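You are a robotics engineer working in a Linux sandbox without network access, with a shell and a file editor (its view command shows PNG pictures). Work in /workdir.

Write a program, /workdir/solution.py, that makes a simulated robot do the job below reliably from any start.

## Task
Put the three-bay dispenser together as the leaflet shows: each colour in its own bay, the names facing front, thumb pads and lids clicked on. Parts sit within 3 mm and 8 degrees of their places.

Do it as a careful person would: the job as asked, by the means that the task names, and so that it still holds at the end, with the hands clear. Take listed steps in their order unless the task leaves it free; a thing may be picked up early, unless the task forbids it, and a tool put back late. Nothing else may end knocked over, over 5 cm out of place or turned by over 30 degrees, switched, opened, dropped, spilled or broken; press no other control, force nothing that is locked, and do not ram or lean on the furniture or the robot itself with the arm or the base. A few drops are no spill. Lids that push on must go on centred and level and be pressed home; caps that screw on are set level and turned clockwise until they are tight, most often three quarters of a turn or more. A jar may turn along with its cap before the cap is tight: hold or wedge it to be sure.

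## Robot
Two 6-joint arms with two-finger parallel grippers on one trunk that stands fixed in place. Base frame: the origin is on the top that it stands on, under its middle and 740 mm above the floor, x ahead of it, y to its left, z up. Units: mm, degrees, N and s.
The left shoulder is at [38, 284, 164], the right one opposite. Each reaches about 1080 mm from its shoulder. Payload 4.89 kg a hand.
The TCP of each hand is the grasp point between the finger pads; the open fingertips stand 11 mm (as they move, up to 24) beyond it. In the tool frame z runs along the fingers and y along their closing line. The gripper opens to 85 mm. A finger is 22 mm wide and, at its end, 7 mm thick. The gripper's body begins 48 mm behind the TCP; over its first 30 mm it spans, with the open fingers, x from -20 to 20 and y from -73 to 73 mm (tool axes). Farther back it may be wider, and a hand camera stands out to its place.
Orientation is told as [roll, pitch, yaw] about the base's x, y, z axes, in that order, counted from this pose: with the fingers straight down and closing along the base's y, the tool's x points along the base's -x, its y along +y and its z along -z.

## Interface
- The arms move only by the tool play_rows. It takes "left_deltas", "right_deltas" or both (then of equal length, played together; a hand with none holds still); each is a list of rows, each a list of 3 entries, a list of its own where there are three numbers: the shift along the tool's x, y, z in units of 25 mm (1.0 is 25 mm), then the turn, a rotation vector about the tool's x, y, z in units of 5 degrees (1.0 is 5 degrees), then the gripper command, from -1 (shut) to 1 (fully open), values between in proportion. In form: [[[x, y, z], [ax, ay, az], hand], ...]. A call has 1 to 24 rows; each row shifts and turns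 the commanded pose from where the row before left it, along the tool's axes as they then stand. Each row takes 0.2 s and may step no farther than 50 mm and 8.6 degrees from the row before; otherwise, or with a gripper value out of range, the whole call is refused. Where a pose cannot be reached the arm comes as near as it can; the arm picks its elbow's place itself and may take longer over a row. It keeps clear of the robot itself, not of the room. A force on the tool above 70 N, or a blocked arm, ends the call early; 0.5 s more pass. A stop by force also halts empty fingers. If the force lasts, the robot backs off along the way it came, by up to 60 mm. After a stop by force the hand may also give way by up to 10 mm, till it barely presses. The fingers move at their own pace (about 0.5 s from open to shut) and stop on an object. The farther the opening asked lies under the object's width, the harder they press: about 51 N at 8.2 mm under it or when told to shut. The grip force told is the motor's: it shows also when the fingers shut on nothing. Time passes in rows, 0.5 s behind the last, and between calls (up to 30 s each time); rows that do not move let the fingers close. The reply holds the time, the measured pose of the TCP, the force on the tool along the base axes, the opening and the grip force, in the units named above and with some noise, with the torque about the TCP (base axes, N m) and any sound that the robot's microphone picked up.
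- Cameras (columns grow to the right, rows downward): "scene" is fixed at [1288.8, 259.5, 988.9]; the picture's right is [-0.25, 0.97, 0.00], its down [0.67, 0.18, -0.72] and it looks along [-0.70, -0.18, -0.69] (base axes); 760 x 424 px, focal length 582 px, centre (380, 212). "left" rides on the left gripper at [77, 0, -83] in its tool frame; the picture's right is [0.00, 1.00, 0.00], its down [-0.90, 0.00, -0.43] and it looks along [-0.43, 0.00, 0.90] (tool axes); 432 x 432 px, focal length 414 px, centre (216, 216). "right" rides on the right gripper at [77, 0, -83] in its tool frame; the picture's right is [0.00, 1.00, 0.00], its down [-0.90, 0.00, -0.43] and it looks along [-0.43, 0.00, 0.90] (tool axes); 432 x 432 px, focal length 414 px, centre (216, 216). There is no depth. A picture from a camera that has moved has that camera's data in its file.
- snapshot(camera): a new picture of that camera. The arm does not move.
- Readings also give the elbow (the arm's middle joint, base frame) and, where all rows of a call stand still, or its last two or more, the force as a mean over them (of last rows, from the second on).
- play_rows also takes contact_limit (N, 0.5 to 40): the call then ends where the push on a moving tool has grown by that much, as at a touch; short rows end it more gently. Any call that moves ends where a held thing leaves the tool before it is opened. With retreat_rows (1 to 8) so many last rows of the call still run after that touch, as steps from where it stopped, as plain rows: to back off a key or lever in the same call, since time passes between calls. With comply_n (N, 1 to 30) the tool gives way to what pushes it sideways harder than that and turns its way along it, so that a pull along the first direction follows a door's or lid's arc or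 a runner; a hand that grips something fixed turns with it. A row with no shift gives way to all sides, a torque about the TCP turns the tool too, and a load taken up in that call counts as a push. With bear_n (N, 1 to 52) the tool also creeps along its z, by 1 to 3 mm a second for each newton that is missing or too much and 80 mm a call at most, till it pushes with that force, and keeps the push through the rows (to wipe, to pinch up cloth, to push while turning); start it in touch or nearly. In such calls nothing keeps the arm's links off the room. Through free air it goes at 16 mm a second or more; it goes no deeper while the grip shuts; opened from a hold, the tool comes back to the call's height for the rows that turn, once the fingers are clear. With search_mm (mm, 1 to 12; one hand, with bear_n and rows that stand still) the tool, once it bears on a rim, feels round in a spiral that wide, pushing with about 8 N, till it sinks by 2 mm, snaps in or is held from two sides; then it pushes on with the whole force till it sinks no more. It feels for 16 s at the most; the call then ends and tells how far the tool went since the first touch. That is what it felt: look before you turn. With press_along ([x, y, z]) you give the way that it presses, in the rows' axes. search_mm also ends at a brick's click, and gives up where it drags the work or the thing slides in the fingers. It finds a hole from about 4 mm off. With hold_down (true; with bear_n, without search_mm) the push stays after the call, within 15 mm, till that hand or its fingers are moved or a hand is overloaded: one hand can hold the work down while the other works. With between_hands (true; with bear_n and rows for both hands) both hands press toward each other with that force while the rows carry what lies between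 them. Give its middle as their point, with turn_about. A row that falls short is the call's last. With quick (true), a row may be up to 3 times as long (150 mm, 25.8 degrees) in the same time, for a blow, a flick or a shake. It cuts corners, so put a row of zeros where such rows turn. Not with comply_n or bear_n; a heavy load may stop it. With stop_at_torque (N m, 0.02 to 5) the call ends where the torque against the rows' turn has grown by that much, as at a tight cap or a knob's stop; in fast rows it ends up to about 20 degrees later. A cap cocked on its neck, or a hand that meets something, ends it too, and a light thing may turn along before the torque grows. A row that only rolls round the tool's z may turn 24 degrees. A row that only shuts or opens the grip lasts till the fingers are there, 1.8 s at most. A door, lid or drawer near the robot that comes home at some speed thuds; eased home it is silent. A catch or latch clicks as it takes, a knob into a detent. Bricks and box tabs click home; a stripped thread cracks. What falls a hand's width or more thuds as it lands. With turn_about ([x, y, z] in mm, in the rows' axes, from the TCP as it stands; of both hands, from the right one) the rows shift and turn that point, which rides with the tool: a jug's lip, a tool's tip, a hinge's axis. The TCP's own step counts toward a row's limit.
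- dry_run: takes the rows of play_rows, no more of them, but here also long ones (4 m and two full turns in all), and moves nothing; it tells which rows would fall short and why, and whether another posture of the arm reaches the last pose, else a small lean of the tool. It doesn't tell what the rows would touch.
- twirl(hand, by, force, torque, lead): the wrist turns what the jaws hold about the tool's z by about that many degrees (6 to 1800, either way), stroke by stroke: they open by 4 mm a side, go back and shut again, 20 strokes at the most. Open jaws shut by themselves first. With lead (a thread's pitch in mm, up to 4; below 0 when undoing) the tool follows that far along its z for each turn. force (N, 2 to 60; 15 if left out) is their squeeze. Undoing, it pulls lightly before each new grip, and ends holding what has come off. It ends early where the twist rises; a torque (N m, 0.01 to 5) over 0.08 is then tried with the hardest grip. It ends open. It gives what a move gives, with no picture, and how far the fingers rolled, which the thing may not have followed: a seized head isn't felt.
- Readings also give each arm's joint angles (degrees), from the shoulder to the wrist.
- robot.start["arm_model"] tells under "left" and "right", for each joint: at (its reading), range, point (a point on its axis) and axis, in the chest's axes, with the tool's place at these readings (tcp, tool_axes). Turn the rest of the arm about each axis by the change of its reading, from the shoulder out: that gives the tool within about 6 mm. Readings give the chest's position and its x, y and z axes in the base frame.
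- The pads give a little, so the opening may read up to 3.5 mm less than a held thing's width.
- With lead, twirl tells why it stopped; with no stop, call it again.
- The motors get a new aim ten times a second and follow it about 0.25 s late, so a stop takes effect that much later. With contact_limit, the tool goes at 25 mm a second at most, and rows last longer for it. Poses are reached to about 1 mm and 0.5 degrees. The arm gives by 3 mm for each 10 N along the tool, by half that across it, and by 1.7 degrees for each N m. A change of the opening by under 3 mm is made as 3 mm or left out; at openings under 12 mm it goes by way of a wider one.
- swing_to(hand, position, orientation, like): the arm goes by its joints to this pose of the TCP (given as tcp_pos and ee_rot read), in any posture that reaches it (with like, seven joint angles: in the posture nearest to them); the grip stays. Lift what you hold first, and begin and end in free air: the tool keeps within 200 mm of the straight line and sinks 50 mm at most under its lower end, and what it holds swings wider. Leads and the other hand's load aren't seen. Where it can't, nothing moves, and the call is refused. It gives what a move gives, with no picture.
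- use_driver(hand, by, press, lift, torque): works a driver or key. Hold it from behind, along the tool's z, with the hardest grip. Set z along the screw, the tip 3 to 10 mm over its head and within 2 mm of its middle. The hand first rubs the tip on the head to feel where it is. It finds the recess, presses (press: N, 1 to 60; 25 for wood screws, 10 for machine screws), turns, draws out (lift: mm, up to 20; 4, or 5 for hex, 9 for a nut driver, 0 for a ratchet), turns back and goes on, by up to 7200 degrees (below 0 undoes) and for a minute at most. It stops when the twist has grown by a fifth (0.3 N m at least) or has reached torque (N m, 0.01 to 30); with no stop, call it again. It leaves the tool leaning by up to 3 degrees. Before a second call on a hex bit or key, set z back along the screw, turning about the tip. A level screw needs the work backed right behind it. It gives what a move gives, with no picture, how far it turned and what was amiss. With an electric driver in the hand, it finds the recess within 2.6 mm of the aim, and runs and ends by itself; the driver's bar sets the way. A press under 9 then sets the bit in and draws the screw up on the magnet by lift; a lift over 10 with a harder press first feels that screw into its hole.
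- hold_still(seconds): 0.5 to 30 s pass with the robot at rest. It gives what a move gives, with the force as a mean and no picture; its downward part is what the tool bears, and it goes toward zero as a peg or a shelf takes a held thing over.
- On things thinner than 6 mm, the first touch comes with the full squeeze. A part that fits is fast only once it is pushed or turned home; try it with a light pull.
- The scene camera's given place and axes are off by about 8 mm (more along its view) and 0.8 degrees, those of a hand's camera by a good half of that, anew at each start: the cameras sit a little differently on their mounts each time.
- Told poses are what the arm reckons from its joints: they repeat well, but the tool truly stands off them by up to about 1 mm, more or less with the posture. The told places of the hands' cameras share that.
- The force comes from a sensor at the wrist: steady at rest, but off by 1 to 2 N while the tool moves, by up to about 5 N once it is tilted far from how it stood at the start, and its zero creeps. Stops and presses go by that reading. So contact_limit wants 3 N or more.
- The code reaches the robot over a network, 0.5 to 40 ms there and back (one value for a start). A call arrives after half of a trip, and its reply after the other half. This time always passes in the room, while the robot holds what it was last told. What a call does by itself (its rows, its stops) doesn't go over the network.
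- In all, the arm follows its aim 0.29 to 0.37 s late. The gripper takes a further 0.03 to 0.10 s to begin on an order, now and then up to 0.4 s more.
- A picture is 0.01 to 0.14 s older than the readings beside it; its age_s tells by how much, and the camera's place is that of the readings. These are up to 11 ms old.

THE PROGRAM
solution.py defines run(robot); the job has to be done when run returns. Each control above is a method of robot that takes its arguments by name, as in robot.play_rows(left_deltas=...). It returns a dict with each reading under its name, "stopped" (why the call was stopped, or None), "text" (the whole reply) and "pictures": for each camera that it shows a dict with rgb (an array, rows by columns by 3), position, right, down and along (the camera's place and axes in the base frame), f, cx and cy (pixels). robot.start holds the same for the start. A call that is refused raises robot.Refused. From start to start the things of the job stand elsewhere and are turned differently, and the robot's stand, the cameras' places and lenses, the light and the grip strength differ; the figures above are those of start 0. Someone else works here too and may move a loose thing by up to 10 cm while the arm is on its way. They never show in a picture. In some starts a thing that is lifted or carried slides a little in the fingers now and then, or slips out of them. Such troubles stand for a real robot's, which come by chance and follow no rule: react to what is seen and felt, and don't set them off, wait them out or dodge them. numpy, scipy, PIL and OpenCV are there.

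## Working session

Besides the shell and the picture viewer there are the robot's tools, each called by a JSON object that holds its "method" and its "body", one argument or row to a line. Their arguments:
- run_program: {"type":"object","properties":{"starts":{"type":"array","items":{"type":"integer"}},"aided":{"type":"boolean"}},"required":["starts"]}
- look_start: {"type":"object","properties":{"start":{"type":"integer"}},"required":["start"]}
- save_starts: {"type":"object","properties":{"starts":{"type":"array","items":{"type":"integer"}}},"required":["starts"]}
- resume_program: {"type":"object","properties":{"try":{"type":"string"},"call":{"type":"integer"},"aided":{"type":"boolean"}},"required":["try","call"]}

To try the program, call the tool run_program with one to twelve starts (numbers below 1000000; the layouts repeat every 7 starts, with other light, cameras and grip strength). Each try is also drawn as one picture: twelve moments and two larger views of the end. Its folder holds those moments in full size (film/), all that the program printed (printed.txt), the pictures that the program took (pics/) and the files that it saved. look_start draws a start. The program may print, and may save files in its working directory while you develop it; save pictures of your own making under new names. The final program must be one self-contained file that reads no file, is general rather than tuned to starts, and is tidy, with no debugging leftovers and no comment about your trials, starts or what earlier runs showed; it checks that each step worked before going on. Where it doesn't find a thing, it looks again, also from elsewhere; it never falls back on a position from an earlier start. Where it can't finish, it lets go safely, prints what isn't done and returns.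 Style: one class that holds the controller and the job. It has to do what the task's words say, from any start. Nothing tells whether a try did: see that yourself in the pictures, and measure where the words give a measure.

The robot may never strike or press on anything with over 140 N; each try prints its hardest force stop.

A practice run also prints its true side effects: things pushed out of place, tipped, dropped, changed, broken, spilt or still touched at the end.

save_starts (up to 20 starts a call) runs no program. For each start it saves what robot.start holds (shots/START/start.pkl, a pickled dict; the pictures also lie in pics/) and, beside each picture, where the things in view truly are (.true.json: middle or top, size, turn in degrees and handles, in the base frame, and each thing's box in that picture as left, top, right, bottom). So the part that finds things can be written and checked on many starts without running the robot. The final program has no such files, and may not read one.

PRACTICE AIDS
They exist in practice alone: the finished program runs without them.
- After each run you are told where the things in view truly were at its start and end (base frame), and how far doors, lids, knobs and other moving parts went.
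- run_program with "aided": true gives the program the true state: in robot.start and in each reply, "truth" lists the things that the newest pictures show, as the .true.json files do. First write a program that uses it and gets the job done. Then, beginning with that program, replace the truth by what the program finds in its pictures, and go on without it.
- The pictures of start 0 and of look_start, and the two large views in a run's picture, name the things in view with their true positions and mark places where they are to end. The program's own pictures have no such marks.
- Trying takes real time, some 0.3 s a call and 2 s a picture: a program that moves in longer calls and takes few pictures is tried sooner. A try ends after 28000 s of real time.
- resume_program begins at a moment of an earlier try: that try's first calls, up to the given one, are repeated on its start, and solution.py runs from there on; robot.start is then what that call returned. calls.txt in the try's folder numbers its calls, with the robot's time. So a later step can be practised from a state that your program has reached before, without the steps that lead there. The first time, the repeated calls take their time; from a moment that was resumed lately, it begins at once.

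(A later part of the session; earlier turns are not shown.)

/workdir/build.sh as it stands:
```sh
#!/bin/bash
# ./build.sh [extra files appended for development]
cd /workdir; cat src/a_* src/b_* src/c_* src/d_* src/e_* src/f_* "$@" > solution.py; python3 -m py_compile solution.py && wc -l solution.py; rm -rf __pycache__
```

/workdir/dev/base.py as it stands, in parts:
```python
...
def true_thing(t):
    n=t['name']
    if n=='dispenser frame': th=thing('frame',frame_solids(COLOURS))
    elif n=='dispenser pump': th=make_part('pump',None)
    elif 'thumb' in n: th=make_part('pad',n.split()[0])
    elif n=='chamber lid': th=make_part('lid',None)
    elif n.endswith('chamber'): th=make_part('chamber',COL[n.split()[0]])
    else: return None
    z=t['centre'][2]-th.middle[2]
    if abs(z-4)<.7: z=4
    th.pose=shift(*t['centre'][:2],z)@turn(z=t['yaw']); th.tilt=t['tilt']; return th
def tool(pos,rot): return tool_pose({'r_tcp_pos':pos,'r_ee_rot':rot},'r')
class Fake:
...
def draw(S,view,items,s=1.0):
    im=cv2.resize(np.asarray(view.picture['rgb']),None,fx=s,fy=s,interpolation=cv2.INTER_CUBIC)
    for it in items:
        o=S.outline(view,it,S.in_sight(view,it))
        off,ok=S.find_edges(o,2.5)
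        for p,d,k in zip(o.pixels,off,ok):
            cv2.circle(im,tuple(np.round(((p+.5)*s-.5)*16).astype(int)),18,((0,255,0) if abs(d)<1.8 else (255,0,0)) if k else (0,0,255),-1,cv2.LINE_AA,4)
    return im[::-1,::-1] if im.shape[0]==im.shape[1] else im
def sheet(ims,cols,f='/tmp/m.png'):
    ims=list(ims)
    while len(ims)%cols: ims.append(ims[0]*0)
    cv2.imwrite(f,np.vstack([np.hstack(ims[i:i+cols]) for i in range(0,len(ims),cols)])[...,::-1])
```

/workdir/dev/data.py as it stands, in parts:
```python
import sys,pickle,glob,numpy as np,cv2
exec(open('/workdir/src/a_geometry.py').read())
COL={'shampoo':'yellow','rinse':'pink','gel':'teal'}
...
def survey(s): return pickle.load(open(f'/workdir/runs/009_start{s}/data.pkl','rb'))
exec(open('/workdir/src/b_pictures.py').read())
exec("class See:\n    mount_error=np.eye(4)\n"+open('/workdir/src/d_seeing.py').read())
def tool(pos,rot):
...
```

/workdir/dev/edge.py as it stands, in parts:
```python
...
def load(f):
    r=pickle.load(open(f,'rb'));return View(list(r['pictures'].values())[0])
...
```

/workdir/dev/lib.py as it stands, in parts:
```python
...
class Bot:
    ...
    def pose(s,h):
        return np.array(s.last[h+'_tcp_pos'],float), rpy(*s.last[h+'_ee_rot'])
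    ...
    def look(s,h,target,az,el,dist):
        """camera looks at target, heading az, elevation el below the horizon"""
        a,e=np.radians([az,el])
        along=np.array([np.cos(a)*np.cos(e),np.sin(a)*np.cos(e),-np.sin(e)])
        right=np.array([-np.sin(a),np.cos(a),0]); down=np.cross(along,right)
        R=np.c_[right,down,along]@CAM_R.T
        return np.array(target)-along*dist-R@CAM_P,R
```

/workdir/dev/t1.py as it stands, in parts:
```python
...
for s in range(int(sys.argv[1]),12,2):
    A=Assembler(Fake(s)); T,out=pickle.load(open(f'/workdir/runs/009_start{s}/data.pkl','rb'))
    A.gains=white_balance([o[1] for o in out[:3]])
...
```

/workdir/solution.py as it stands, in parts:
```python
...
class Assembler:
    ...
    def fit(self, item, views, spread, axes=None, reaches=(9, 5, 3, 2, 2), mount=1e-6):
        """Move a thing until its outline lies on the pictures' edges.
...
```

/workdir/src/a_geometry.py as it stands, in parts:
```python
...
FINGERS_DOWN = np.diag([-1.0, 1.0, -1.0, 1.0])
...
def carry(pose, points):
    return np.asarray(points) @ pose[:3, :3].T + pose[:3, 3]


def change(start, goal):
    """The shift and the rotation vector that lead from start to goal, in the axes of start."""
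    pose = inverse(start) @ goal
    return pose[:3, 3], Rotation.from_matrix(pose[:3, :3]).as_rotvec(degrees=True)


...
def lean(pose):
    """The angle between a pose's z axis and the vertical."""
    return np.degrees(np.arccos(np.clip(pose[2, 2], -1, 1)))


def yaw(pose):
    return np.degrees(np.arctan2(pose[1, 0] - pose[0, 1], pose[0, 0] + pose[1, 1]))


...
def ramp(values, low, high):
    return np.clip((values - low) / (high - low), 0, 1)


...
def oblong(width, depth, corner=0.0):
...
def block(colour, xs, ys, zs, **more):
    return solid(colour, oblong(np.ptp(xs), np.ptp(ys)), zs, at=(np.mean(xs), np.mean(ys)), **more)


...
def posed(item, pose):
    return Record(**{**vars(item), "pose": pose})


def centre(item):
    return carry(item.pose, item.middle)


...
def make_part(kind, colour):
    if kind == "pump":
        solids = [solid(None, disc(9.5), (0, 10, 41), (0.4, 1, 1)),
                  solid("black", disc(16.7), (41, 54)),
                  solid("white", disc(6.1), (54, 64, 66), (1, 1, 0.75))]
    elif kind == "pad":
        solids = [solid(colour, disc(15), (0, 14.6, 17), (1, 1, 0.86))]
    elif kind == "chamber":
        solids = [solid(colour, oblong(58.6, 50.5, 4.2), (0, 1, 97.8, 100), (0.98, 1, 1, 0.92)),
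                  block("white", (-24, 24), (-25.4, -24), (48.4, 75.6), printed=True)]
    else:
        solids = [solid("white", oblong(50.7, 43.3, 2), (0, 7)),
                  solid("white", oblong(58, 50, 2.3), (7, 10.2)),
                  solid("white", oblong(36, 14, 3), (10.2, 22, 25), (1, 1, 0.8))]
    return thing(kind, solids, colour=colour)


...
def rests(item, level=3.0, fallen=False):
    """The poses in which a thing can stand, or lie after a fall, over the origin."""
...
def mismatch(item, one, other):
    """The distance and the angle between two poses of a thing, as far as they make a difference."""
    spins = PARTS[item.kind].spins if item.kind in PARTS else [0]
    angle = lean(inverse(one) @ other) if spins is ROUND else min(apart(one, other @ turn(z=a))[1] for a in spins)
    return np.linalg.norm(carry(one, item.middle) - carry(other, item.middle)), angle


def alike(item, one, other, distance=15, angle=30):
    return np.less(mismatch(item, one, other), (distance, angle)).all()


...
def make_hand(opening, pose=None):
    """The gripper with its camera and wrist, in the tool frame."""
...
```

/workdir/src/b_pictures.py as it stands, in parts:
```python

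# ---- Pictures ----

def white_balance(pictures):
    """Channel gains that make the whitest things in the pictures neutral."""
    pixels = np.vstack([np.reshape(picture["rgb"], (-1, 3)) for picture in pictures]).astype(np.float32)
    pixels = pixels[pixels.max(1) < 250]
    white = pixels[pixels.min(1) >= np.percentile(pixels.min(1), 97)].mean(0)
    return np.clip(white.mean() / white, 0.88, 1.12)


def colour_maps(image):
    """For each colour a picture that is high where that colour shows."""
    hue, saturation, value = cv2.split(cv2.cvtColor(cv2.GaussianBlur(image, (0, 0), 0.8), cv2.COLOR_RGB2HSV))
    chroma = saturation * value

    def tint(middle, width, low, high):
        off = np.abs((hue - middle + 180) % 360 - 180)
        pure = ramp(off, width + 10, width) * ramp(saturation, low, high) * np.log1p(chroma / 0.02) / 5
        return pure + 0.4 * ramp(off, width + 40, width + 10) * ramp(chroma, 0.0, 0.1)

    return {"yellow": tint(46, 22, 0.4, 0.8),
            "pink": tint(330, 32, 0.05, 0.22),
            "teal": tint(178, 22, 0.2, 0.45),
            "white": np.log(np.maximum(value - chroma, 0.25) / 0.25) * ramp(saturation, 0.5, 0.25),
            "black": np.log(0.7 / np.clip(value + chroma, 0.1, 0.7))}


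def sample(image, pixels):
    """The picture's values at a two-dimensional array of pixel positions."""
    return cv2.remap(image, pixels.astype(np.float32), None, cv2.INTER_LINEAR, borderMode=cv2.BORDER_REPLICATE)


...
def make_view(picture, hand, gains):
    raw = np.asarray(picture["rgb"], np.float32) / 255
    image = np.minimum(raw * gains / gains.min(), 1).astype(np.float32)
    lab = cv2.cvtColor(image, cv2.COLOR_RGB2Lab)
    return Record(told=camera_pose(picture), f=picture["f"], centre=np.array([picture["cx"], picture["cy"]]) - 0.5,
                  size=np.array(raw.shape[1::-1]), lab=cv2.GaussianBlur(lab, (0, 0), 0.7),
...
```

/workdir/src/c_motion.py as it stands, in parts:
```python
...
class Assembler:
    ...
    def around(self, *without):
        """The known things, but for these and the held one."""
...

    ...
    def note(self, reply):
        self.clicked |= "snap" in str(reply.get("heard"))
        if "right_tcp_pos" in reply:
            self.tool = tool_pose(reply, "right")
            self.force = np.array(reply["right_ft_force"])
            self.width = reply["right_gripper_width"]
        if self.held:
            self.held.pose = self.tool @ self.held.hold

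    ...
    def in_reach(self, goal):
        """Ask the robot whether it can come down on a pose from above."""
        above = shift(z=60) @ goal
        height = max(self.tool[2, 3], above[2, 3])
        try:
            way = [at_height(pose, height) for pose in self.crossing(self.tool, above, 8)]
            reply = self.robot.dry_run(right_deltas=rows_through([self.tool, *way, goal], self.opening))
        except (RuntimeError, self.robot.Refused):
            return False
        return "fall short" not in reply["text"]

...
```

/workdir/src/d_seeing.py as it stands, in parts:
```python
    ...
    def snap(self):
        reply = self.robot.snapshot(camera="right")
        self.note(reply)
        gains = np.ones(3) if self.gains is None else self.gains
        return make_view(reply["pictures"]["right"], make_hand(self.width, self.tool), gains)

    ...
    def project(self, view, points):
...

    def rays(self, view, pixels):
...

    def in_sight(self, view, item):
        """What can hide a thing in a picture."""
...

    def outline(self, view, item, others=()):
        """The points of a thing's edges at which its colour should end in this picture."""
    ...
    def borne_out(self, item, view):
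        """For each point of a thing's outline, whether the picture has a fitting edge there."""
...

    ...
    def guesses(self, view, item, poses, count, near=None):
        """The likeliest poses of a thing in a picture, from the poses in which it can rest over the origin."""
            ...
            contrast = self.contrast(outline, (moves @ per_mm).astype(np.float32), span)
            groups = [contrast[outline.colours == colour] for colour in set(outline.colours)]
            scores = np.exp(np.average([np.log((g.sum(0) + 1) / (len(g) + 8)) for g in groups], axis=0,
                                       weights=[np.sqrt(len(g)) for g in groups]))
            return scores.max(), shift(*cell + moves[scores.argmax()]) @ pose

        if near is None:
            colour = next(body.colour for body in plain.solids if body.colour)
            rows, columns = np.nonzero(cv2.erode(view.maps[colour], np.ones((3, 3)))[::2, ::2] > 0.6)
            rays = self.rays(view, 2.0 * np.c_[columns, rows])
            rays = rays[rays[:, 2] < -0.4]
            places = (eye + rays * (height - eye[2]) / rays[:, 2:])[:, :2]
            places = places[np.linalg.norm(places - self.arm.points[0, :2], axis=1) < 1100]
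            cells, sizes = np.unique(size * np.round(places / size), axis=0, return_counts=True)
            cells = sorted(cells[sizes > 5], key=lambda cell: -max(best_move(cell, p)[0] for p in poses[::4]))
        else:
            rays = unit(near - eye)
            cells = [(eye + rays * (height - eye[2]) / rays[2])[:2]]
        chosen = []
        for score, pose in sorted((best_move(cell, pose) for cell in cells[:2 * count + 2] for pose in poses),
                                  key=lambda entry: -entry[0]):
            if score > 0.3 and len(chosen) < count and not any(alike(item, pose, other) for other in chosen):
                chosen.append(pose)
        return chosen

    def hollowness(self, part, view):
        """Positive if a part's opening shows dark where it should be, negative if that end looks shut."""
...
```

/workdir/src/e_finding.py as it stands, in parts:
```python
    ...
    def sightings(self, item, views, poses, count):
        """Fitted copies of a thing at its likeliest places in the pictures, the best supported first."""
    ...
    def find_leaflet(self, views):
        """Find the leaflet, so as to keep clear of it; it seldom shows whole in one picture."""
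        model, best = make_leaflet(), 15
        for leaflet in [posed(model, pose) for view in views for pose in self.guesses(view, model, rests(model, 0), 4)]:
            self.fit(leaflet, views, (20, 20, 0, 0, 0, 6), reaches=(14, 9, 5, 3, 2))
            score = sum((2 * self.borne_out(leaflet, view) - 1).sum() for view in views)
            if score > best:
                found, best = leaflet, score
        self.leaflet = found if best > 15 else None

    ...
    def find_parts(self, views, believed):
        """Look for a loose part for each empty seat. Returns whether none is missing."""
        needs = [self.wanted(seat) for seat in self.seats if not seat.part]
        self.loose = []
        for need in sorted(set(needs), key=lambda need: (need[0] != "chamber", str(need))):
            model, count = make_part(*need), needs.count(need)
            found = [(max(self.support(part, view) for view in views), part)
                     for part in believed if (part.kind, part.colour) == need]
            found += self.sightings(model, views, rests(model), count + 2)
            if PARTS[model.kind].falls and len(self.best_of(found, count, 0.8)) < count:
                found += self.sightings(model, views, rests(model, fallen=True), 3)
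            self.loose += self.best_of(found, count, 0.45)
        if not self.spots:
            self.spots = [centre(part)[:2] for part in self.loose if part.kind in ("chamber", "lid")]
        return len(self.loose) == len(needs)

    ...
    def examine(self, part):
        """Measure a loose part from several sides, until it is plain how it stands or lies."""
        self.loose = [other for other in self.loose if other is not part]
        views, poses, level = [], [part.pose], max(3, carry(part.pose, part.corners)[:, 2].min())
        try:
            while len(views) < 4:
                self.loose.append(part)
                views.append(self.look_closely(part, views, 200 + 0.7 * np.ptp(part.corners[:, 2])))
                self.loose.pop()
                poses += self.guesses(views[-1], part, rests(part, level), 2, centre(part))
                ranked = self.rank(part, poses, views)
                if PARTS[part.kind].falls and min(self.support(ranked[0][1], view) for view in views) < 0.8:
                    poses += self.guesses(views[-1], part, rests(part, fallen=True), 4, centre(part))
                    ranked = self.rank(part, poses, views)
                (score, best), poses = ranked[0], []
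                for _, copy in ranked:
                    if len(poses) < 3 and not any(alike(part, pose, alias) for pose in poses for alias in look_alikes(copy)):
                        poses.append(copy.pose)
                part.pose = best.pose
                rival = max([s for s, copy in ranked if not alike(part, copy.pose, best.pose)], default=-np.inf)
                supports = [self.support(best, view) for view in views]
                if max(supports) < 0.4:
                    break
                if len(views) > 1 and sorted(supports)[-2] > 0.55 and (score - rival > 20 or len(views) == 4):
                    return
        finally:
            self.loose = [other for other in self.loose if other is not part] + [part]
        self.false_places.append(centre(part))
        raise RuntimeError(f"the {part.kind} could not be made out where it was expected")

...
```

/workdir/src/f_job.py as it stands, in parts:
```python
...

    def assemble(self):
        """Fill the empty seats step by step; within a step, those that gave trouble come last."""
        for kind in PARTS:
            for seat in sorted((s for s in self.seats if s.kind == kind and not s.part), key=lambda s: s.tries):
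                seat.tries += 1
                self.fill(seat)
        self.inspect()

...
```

View /tmp/m.png

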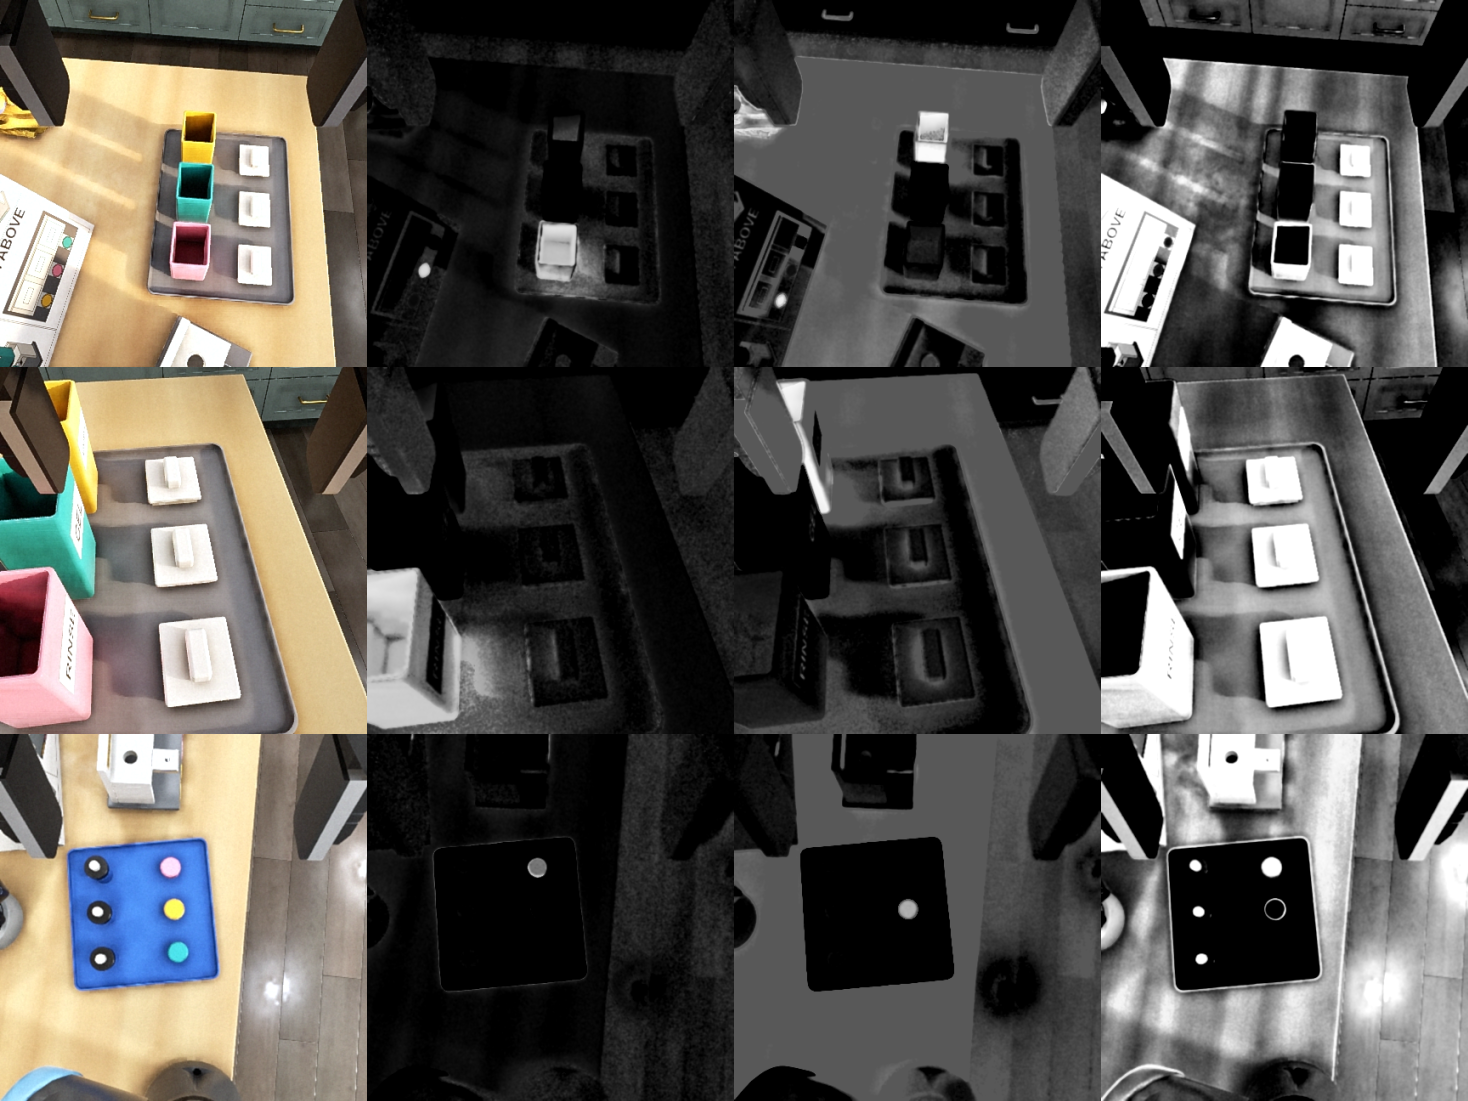

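```bash
cd /workdir && python3 - <<'E'
s=open('src/b_pictures.py').read()
a=s.index('    def tint'); b=s.index('def sample')
s=s[:a]+'''    maps = {"white": np.log(np.maximum(value - chroma, 0.25) / 0.25) * ramp(saturation, 0.5, 0.25),
            "black": np.log(0.7 / np.clip(value + chroma, 0.1, 0.7))}
    for colour, (middle, width, pale, full) in TINTS.items():
        off = np.abs((hue - middle + 180) % 360 - 180)
        pure = ramp(off, width + 10, width) * ramp(saturation, pale, full) * np.log1p(chroma / 0.02) / 5
        maps[colour] = pure * (0.7 + 0.5 * value) + 0.4 * ramp(off, width + 40, width + 10) * ramp(chroma, 0, 0.12)
        maps["not " + colour] = -maps[colour]
    return maps


'''+s[b:]
s=s.replace('# ---- Pictures ----\n\n','''# ---- Pictures ----

# For each colour: its hue, how far that may stray, and the saturations between which it begins to count.
TINTS = {"yellow": (46, 22, 0.4, 0.8), "pink": (330, 32, 0.05, 0.22), "teal": (178, 22, 0.2, 0.45)}


''').replace('''    chroma = saturation * value

''','''    chroma = saturation * value
''')
open('src/b_pictures.py','w').write(s)
s=open('src/a_geometry.py').read()
s=s.replace('block("white", (-24, 24), (-25.4, -24)','block("not " + colour, (-24, 24), (-25.4, -24)')
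open('src/a_geometry.py','w').write(s)
s=open('src/d_seeing.py').read()
s=s.replace("[::2, ::2] > 0.6)","[::2, ::2] > 0.42)").replace("cells[sizes > 5]","cells[sizes > 3]").replace("cells[:2 * count + 2]","cells[:9]")
open('src/d_seeing.py','w').write(s)
s=open('src/e_finding.py').read()
s=s.replace("rests(model), count + 2)","rests(model), 6 + count)").replace("rests(model, fallen=True), 3)","rests(model, fallen=True), 6)").replace("rests(part, level), 2, centre(part))","rests(part, level), 3, centre(part))").replace("rests(part, fallen=True), 4, centre","rests(part, fallen=True), 5, centre").replace("rests(model, 0), 4)]","rests(model, 0), 8)]")
open('src/e_finding.py','w').write(s)
E
(python3 dev/t1.py 0 l > /tmp/o0 2>&1 & python3 dev/t1.py 1 l > /tmp/o1 2>&1; wait; cat /tmp/o0 /tmp/o1 | sed 's/array//g' | cut -c1-190)
cat > dev/debug.py <<'E'


# ======== development only ========
import pickle, time, traceback, sys, os
np.set_printoptions(suppress=True, linewidth=220, precision=1)
NAMES = {"pump": "dispenser pump", "lid": "chamber lid", "frame": "dispenser frame"}
WORDS = {"yellow": "shampoo", "pink": "rinse", "teal": "gel"}


class Spy:
    def __init__(self, robot, owner):
        self._r, self._o, self.start, self.Refused, self.calls = robot, owner, robot.start, robot.Refused, 0

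    def __getattr__(self, name):
        def call(**kw):
            r = getattr(self._r, name)(**kw)
            self.calls += 1
            o = self._o
            o.t = r.get("t", o.t)
            if name == "snapshot" and "truth" in r:
                o.truth = r["truth"]
            if r.get("stopped") or r.get("heard"):
                o.log("   !", name, (r.get("stopped") or "")[:110], r.get("heard"), r.get("right_ft_force"))
            if name == "dry_run" and "fall short" in r["text"]:
                o.log("   dry:", r["text"][23:130])
            return r
        return call


class Debug(Assembler):
    def __init__(self, robot):
        self.t, self.truth, self.shots, self.file = 0, [], [], open("log.txt", "w", buffering=1)
        self.t0 = time.process_time()
        super().__init__(Spy(robot, self))
        self.raw = robot

    def log(self, *a):
        print(f"{self.t:6.1f} #{self.robot.calls}", *a, file=self.file)

    def off(self, item):
        name = NAMES.get(item.kind) or (f"{item.colour} thumb pad" if item.kind == "pad" else f"{WORDS.get(item.colour)} chamber")
        mid = carry(item.pose, (0, 0, 56)) if item.kind == "frame" else centre(item)
        c = [t for t in self.truth if t["name"] == name]
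        if not c:
            return f"at {mid} lean {lean(item.pose):.1f} yaw {yaw(item.pose):.1f}"
        t = min(c, key=lambda t: np.linalg.norm(mid - t["centre"]))
        return f"at {mid} err {mid - t['centre']} lean {lean(item.pose):.1f}/{t['tilt']} yaw {yaw(item.pose):.1f}/{t['yaw']}"

    def snap(self):
        view = super().snap()
        view.n = len(self.shots)
        self.shots.append(dict(picture=view.picture, tool=self.tool, width=self.width, truth=self.truth, marks=[],
                               caller=sys._getframe(1).f_code.co_name, t=self.t))
        return view

    def mark(self, item, view):
        o = self.outline(view, item, self.in_sight(view, item))
        b = self.borne_out(item, view)
        if hasattr(view, "n"):
            self.shots[view.n]["marks"].append((item.kind, item.colour, item.pose, o.pixels, b))
            self.shots[view.n].update(mount_error=self.mount_error, gains=self.gains, around=[(i.kind, i.colour, i.pose) for i in self.around()])
        return f"{b.sum()}/{len(b)}"

    def follow(self, item, view, spread, axes=None, most=(6, 6)):
        before = item.pose
        ok = super().follow(item, view, spread, axes, most)
        d = change(before, item.pose)
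        self.log(f"  follow[{view.n}]", item.kind, ok, self.mark(item, view), "moved", centre(item) - carry(before, item.middle), d[1], self.off(item))
        return ok

    def look_closely(self, item, views, distance):
        view = super().look_closely(item, views, distance)
        self.last_views = [*views, view]
        self.log(f"  look[{view.n}]", item.kind, "heading %.0f elev %.0f" % (np.degrees(np.arctan2(view.told[1, 2], view.told[0, 2])), lean(view.told) - 90))
        return view

    def rank(self, part, poses, views):
        ranked = super().rank(part, poses, views)
        rival = max([s for s, c in ranked if not alike(part, c.pose, ranked[0][1].pose)], default=-99)
        self.log("  rank", len(poses), "best %.0f rival %.0f" % (ranked[0][0], rival), "hollow", [round(float(self.hollowness(ranked[0][1], v)), 1) for v in views], self.off(ranked[0][1]))
        return ranked

    def examine(self, part):
        try:
            super().examine(part)
        finally:
            self.log(" examined", part.kind, part.colour, [self.mark(part, v) for v in self.last_views], self.off(part))

    def find_frame(self, views):
        ok = super().find_frame(views)
        self.log("frame", ok, ok and ([self.mark(self.frame, v) for v in self.last_views], self.off(self.frame), self.colours, change(np.eye(4), self.mount_error)))
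        return ok

    def find_parts(self, views, believed):
        ok = super().find_parts(views, believed)
        self.log("parts", ok, len(views), "leaflet", self.leaflet and self.leaflet.pose[:2, 3])
        for p in self.loose:
            self.log("   ", p.kind, p.colour, [self.mark(p, v) for v in views], self.off(p))
        return ok

    def plan(self, part, goals):
        p = super().plan(part, goals)
        self.log(" plan", len(goals), p and ("w", p[0].width, "tilt", p[0].tilt, "yaw %.0f -> %.0f" % (yaw(part.pose @ p[0].pose @ FINGERS_DOWN), yaw(p[1] @ p[0].pose @ FINGERS_DOWN)), "lean %.0f" % lean(p[1]), str(p[1][:3, 3])))
        return p

    def pick(self, part, grasp):
        super().pick(part, grasp)
        self.log(" picked", part.kind, "w", self.width, "hold", part.hold[:3, 3])

    def travel(self, goal):
        self.top = 0
        super().travel(goal)

    def push_down(self, goal, most):
        self.trace, f0 = [], self.force
        h = super().push_down(goal, most)
        self.log(f"  push {most} -> {h:.1f} click {self.clicked}", " ".join(f"{t[2, 3] - goal[2, 3]:.1f}:{(f - f0)[2]:.0f}({(f - f0)[0]:.0f},{(f - f0)[1]:.0f})" for t, f in self.trace), "xy", (self.tool - goal)[:2, 3])
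        self.trace = None
        return h

    def play(self, poses, **options):
        ok = super().play(poses, **options)
        if getattr(self, "trace", None) is not None:
            self.trace.append((self.tool, self.force))
        return ok

    def fill(self, seat):
        self.log("=====", seat.kind, seat.bay, "cpu %.0f" % (time.process_time() - self.t0))
        super().fill(seat)

    def let_go(self):
        self.save()
        super().let_go()

    def survey(self, least):
        try:
            super().survey(least)
        except Exception as e:
            self.log("SETBACK in survey", repr(e))
            raise

    def assemble(self):
        try:
            super().assemble()
        except Exception as e:
            self.log("SETBACK", repr(e), [f.name for f in traceback.extract_tb(e.__traceback__) if f.name not in ("assemble", "fill")])
            print(f"[t={self.t} call {self.robot.calls}]", end=" ")
            raise

    def save(self):
        pickle.dump(self.shots, open("data.pkl", "wb"))


MOST_SETBACKS = 7


def run(robot):
    d = Debug(robot)
    try:
        d.run()
    except Exception:
        print(traceback.format_exc()[-900:])
    finally:
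        d.save()
        print("t", d.t, "calls", d.robot.calls, "pics", len(d.shots), "cpu %.0f" % (time.process_time() - d.t0))
E
./build.sh dev/debug.py
```

```text
0 leaflet 5.3s ((([-19.23,   1.24,   2.  ]), ([-0.  ,  0.  ,  0.15])), [(5, 12), (26, 37), (23, 29)])
0 parts 11.6s True ch1.00[1,0] ch1.00[1,0] ch0.99[1,0] li1.00[1,0] li1.00[1,0] li1.00[1,0] pa1.00[1,0] pa1.00[1,0] pa1.00[1,0] pu1.00[1,0] pu1.00[1,0] pu1.00[1,0]
2 leaflet 4.4s ((([2.43, 2.02, 2.  ]), ([ 0.  , -0.  ,  0.35])), [(7, 8), (42, 43), (31, 31)])
2 parts 26.4s True ch0.75[26,178] ch1.00[3,1] ch0.52[48,90] li1.00[1,0] li1.00[1,0] li1.00[1,0] pa1.00[1,0] pa1.00[1,0] pa1.00[1,0] pu1.00[1,0] pu1.00[1,0] pu1.00[1,0]
4 leaflet 3.9s ((([23.98,  0.85,  2.  ]), ([-0.  ,  0.  ,  0.23])), [(1, 1), (31, 43), (27, 39)])
4 parts 9.3s True ch1.00[1,0] ch0.97[1,0] ch0.92[2,1] li1.00[2,0] li1.00[2,0] li1.00[1,0] pa1.00[1,0] pa1.00[1,0] pa1.00[1,0] pu1.00[1,0] pu1.00[1,0] pu1.00[1,0]
6 leaflet 4.2s ((([-17.84,   0.55,   2.  ]), ([ 0.  ,  0.  , -0.08])), [(6, 15), (34, 45), (21, 28)])
6 parts 9.0s True ch1.00[1,0] ch1.00[1,0] ch1.00[1,0] li1.00[2,0] li1.00[1,0] li1.00[1,0] pa1.00[2,0] pa1.00[2,0] pa1.00[2,0] pu1.00[2,0] pu1.00[2,0] pu1.00[2,0]
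8 leaflet 4.1s ((([ 0.76, -0.17,  2.  ]), ([ 0.  , -0.  , -0.38])), [(6, 6), (48, 48), (34, 34)])
8 parts 8.7s True ch1.00[2,0] ch1.00[2,0] ch0.99[2,0] li1.00[3,0] li1.00[3,0] li1.00[2,0] pa1.00[1,0] pa1.00[1,0] pa1.00[1,0] pu1.00[1,0] pu1.00[1,0] pu1.00[1,0]
10 leaflet 3.6s ((([1.49, 2.3 , 2.  ]), ([ 0.  , -0.  , -0.28])), [(15, 15), (50, 50), (32, 32)])
10 parts 8.2s True ch0.94[2,0] ch0.96[3,0] ch0.81[1,1] li1.00[2,0] li1.00[2,0] li1.00[2,0] pa1.00[1,0] pa1.00[1,0] pa1.00[1,0] pu1.00[1,0] pu1.00[1,0] pu1.00[1,0]
1 leaflet 4.2s ((([0.69, 0.33, 2.  ]), ([-0.  , -0.  , -0.26])), [(7, 7), (47, 47), (35, 35)])
1 parts 9.5s True ch1.00[1,0] ch0.99[2,1] ch1.00[1,0] li1.00[1,0] li1.00[2,0] li1.00[3,0] pa1.00[1,0] pa1.00[1,0] pa1.00[1,0] pu1.00[1,0] pu1.00[1,0] pu1.00[1,0]
3 leaflet 4.9s ((([0.42, 3.37, 2.  ]), ([ 0.  , -0.  , -0.36])), [(11, 11), (48, 48), (30, 30)])
3 parts 10.0s True ch0.93[2,0] ch1.00[2,0] ch0.83[1,0] li1.00[2,0] li1.00[1,0] li0.97[2,0] pa1.00[2,0] pa1.00[2,0] pa1.00[3,0] pu1.00[3,0] pu1.00[3,0] pu1.00[2,0]
5 leaflet 3.8s ((([0.93, 0.47, 2.  ]), ([-0.  , -0.  , -0.45])), [(8, 8), (33, 34), (24, 24)])
5 parts 9.9s True ch0.93[2,0] ch0.97[2,0] ch0.86[1,0] li1.00[2,0] li1.00[2,0] li1.00[1,0] pa1.00[1,0] pa1.00[1,0] pa1.00[1,0] pu1.00[1,0] pu1.00[1,0] pu1.00[1,0]
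7 leaflet 4.4s ((([1.69, 1.11, 2.  ]), ([-0. , -0. ,  0.2])), [(13, 15), (47, 48), (29, 29)])
7 parts 9.3s True ch1.00[2,0] ch1.00[2,0] ch1.00[2,0] li1.00[2,0] li1.00[1,0] li1.00[2,0] pa1.00[1,0] pa1.00[1,0] pa1.00[1,0] pu1.00[1,0] pu1.00[1,0] pu1.00[1,0]
9 leaflet 3.7s ((([-19.73,   0.94,   2.  ]), ([-0.  , -0.  ,  0.24])), [(6, 9), (35, 41), (20, 29)])
9 parts 9.0s True ch1.00[2,0] ch1.00[1,0] ch0.99[1,0] li1.00[1,0] li1.00[2,0] li1.00[2,0] pa1.00[1,0] pa1.00[1,0] pa1.00[1,0] pu1.00[1,0] pu1.00[1,0] pu1.00[1,0]
11 leaflet 4.1s ((([91.75,  1.76,  2.  ]), ([-0.  , -0.  ,  0.26])), [(1, 2), (34, 41), (27, 37)])
11 parts 9.5s True ch1.00[2,0] ch0.96[2,1] ch0.91[2,1] li1.00[3,0] li1.00[3,0] li1.00[2,0] pa1.00[2,0] pa1.00[2,0] pa1.00[2,0] pu1.00[2,0] pu1.00[2,0] pu1.00[1,0]
1377 solution.py
```

```bash
cd /workdir && cat > dev/t3.py <<'E'
exec(open('/workdir/dev/base.py').read())
s=2
A=Assembler(Fake(s)); T,out=pickle.load(open(f'/workdir/runs/009_start{s}/data.pkl','rb'))
A.gains=white_balance([o[1] for o in out[:3]])
V=[make_view(p,make_hand(85,tool(pos,rot)),A.gains) for tag,p,pos,rot in out[:3]]
al=[x for x in (true_thing(t) for v in T.values() for t in v) if x]; A.frame=al[0]; ims=[]
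for c in('pink','yellow'):
    tr=[x for x in al if x.kind=='chamber' and x.colour==c][0]; m=make_part('chamber',c)
    for v in V[1:]:
        for P in A.guesses(v,m,rests(m),7)+[tr.pose]:
            x=posed(m,P); A.fit(x,[v],(8,8,0,0,0,8),reaches=(7,4,2,2)); b=A.borne_out(x,v); print(c,np.array(mismatch(m,P,tr.pose)),np.array(mismatch(m,x.pose,tr.pose)),b.sum(),len(b))
        print()
    ims.append(cv2.getRectSubPix(np.ascontiguousarray(draw(A,v,[x],4)),(500,500),tuple(map(float,(432-A.project(v,centre(x)))*4))))
    mm=cv2.resize(np.dstack([np.clip(v.maps[c]*200,0,255).astype(np.uint8)]*3),None,fx=4,fy=4)[::-1,::-1]
    ims.append(cv2.getRectSubPix(np.ascontiguousarray(mm),(500,500),tuple(map(float,(432-A.project(v,centre(x)))*4))))
sheet(ims,4)
E
python3 dev/t3.py
```

```text
pink [4.2 4. ] [2.27 3.03] 76 112
pink [ 1.47 84.  ] [  2.03 100.46] 50 116
pink [321.74 124.  ] [324.38 127.96] 20 31
pink [321.19  46.  ] [324.03  50.42] 22 36
pink [325.58  64.  ] [326.45  68.18] 22 29
pink [ 9.05 36.  ] [ 4.29 14.59] 68 128
pink [327.79  26.  ] [327.28  21.92] 23 28
pink [0. 0.] [2.26 4.07] 73 112

pink [3.41 6.  ] [5.04 3.54] 82 114
pink [ 3.76 94.  ] [  4.57 100.58] 52 114
pink [ 6.31 54.  ] [11.22 57.48] 31 114
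pink [ 18.04 114.  ] [ 21.65 105.21] 28 114
pink [ 6.11 46.  ] [ 5.14 36.63] 26 121
pink [15.65 24.  ] [20.92  5.14] 33 114
pink [39.63 74.  ] [58.68 83.16] 28 114
pink [0. 0.] [4.88 2.99] 81 114

yellow [511.18  64.  ] [512.52  79.1 ] 18 91
yellow [628.64  14.  ] [628.09  11.22] 5 19
yellow [530.3 104. ] [530.61 105.09] 37 112
yellow [518.95   4.  ] [520.23   4.44] 40 138
yellow [631.39 124.  ] [631.39 124.  ] 0 15
yellow [523.34  14.  ] [524.17   0.26] 12 60
yellow [509.24  64.  ] [509.23  64.26] 16 77
yellow [0. 0.] [0. 0.] 0 47

yellow [21.52  4.  ] [23.39  0.16] 69 114
yellow [338.1 124. ] [341.04 123.5 ] 11 11
yellow [4.68 6.  ] [4.62 0.15] 56 114
yellow [340.44  46.  ] [342.12  46.1 ] 10 11
yellow [340.65  44.  ] [342.24  43.55] 10 11
yellow [329.84  36.  ] [321.84  39.08] 22 63
yellow [24.22 94.  ] [19.52 89.5 ] 47 116
yellow [0. 0.] [4.09 0.25] 57 114
```

View /tmp/m.png

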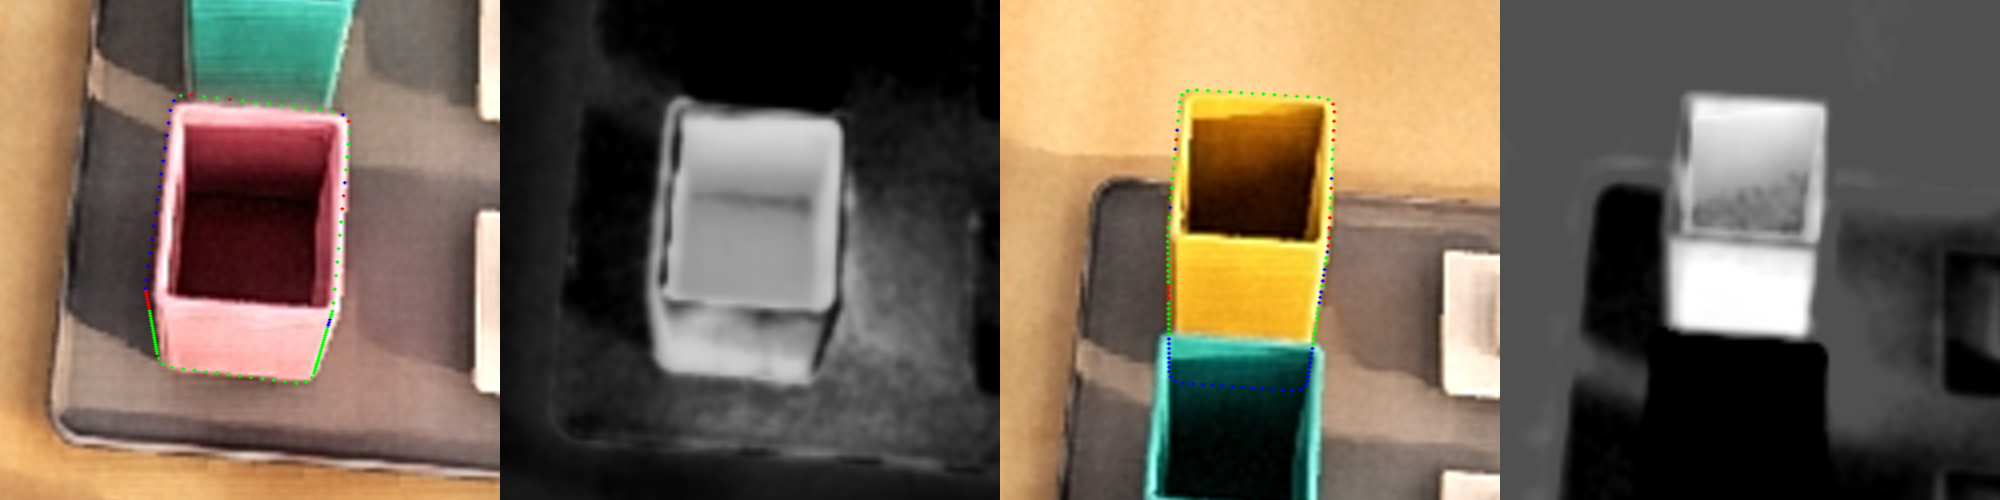

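```bash
cd /workdir && python3 - <<'E'
s=open('src/d_seeing.py').read()
s=s.replace('''            cells = [(eye + rays * (height - eye[2]) / rays[2])[:2]]''','''            cells = (eye + rays * (height - eye[2]) / rays[2])[:2] + size * np.vstack([oblong(1, 1), (0, 0)])''')
open('src/d_seeing.py','w').write(s)
s=open('src/e_finding.py').read()
s=s.replace('''                found += self.sightings(model, views, rests(model, fallen=True), 6)''','''                found += [(0.85 * support, part)
                          for support, part in self.sightings(model, views, rests(model, fallen=True), 6)]''')
open('src/e_finding.py','w').write(s)
E
./build.sh dev/debug.py
```

```text
1378 solution.py
```

{"method": "run_program", "body": {
  "starts": [0,2],
  "aided": true
}}

```text
start 0: the program ran to its end; ended at 777 s after 568 calls; force stops 0; side effects: none; picture: runs/011_start0/film.png
truly, at the start (base frame, mm): dispenser frame middle [324.0, 20.0, 56.0], turned 55.0 degrees; dispenser pump middle [76.0, -207.0, 37.0], turned 48.0 degrees; shampoo chamber middle [601.0, 297.0, 54.0], turned 45.0 degrees; dispenser pump middle [119.0, -159.0, 37.0], turned 48.0 degrees; rinse chamber middle [474.0, 170.0, 54.0], turned 45.0 degrees; dispenser pump middle [163.0, -111.0, 37.0], turned 48.0 degrees; gel chamber middle [537.0, 233.0, 54.0], turned 45.0 degrees; chamber lid middle [544.0, 99.0, 17.0], turned 45.0 degrees; yellow thumb pad middle [197.0, -230.0, 13.0], turned 48.0 degrees; chamber lid middle [608.0, 163.0, 17.0], turned 45.0 degrees; pink thumb pad middle [241.0, -181.0, 13.0], turned 48.0 degrees; chamber lid middle [672.0, 226.0, 17.0], turned 45.0 degrees; teal thumb pad middle [153.0, -278.0, 13.0], turned 48.0 degrees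; dispenser tray middle [573.0, 198.0, 6.0], turned 45.0 degrees; dispenser leaflet middle [189.0, 244.0, 133.0], turned 56.0 degrees
truly, at the end (base frame, mm): dispenser frame middle [324.0, 20.0, 56.0], turned 55.0 degrees; shampoo chamber middle [273.0, -30.0, 142.0], turned 55.0 degrees; rinse chamber middle [313.0, 27.0, 142.0], turned 54.0 degrees; dispenser pump middle [354.0, 85.0, 71.0], turned 12.0 degrees; gel chamber middle [514.0, 218.0, 54.0], turned 47.0 degrees; chamber lid middle [545.0, 99.0, 17.0], turned 45.0 degrees; yellow thumb pad middle [316.0, -60.0, 85.0], turned -24.0 degrees; chamber lid middle [608.0, 163.0, 17.0], turned 45.0 degrees; pink thumb pad middle [356.0, -2.0, 85.0], turned 130.0 degrees; chamber lid middle [672.0, 226.0, 17.0], turned 45.0 degrees; teal thumb pad middle [396.0, 55.0, 85.0], turned 133.0 degrees; dispenser tray middle [573.0, 198.0, 6.0], turned 45.0 degrees; dispenser leaflet middle [189.0, 244.0, 133.0], turned 56.0 degrees
[t=76.0 call 37] Looking again: there is no way to take the pump.
[t=110.4 call 55] Looking again: there is no way to take the pump.
[t=307.0 call 202] Looking again: the frame is no longer where it was.
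[t=405.6 call 282] Looking again: the arm fell short.
[t=452.5 call 315] Looking again: the frame is no longer where it was.
[t=572.1 call 403] Looking again: the frame is no longer where it was.
[t=775.2 call 567] Looking again: the chamber slipped out of the fingers.
Not done: the chamber of bay 3, the lid of bay 1, the lid of bay 2, the lid of bay 3
t 776.5 calls 568 pics 108 cpu 114

start 2: the program ran to its end; ended at 706 s after 517 calls; force stops 0; side effects: none; picture: runs/011_start2/film.png
truly, at the start (base frame, mm): dispenser frame middle [337.0, 8.0, 56.0], turned 24.0 degrees; dispenser pump middle [57.0, -184.0, 37.0], turned 37.0 degrees; shampoo chamber middle [608.0, 287.0, 54.0], turned 46.0 degrees; dispenser pump middle [109.0, -145.0, 37.0], turned 37.0 degrees; rinse chamber middle [481.0, 159.0, 54.0], turned 46.0 degrees; dispenser pump middle [161.0, -106.0, 37.0], turned 37.0 degrees; gel chamber middle [544.0, 223.0, 54.0], turned 46.0 degrees; chamber lid middle [553.0, 89.0, 17.0], turned 46.0 degrees; yellow thumb pad middle [173.0, -229.0, 13.0], turned 37.0 degrees; chamber lid middle [616.0, 153.0, 17.0], turned 46.0 degrees; pink thumb pad middle [224.0, -190.0, 13.0], turned 37.0 degrees; chamber lid middle [679.0, 217.0, 17.0], turned 46.0 degrees; teal thumb pad middle [121.0, -268.0, 13.0], turned 37.0 degrees; dispenser leaflet middle [177.0, 245.0, 133.0], turned 38.0 degrees; dispenser tray middle [580.0, 188.0, 6.0], turned 46.0 degrees
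truly, at the end (base frame, mm): dispenser frame middle [337.0, 8.0, 56.0], turned 24.0 degrees; shampoo chamber middle [268.0, -10.0, 142.0], turned 25.0 degrees; rinse chamber middle [331.0, 20.0, 142.0], turned 24.0 degrees; gel chamber middle [395.0, 49.0, 142.0], turned 25.0 degrees; chamber lid middle [485.0, 133.0, 17.0], turned 45.0 degrees; yellow thumb pad middle [290.0, -57.0, 85.0], turned 87.0 degrees; chamber lid middle [616.0, 153.0, 17.0], turned 45.0 degrees; pink thumb pad middle [354.0, -28.0, 85.0], turned 90.0 degrees; chamber lid middle [679.0, 217.0, 17.0], turned 45.0 degrees; teal thumb pad middle [417.0, 1.0, 85.0], turned 91.0 degrees; dispenser tray middle [580.0, 188.0, 6.0], turned 45.0 degrees
[t=83.7 call 35] Looking again: there is no way to take the pump.
[t=186.0 call 99] Looking again: there is no way to take the pump.
[t=337.9 call 203] Looking again: the frame is no longer where it was.
[t=697.4 call 489] Looking again: the lid is no longer where it was.
Looking again: the frame was not found.
Looking again: the frame was not found.
Looking again: the frame was not found.
Not done: the lid of bay 1, the lid of bay 2, the lid of bay 3
t 706.2 calls 517 pics 91 cpu 118
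```

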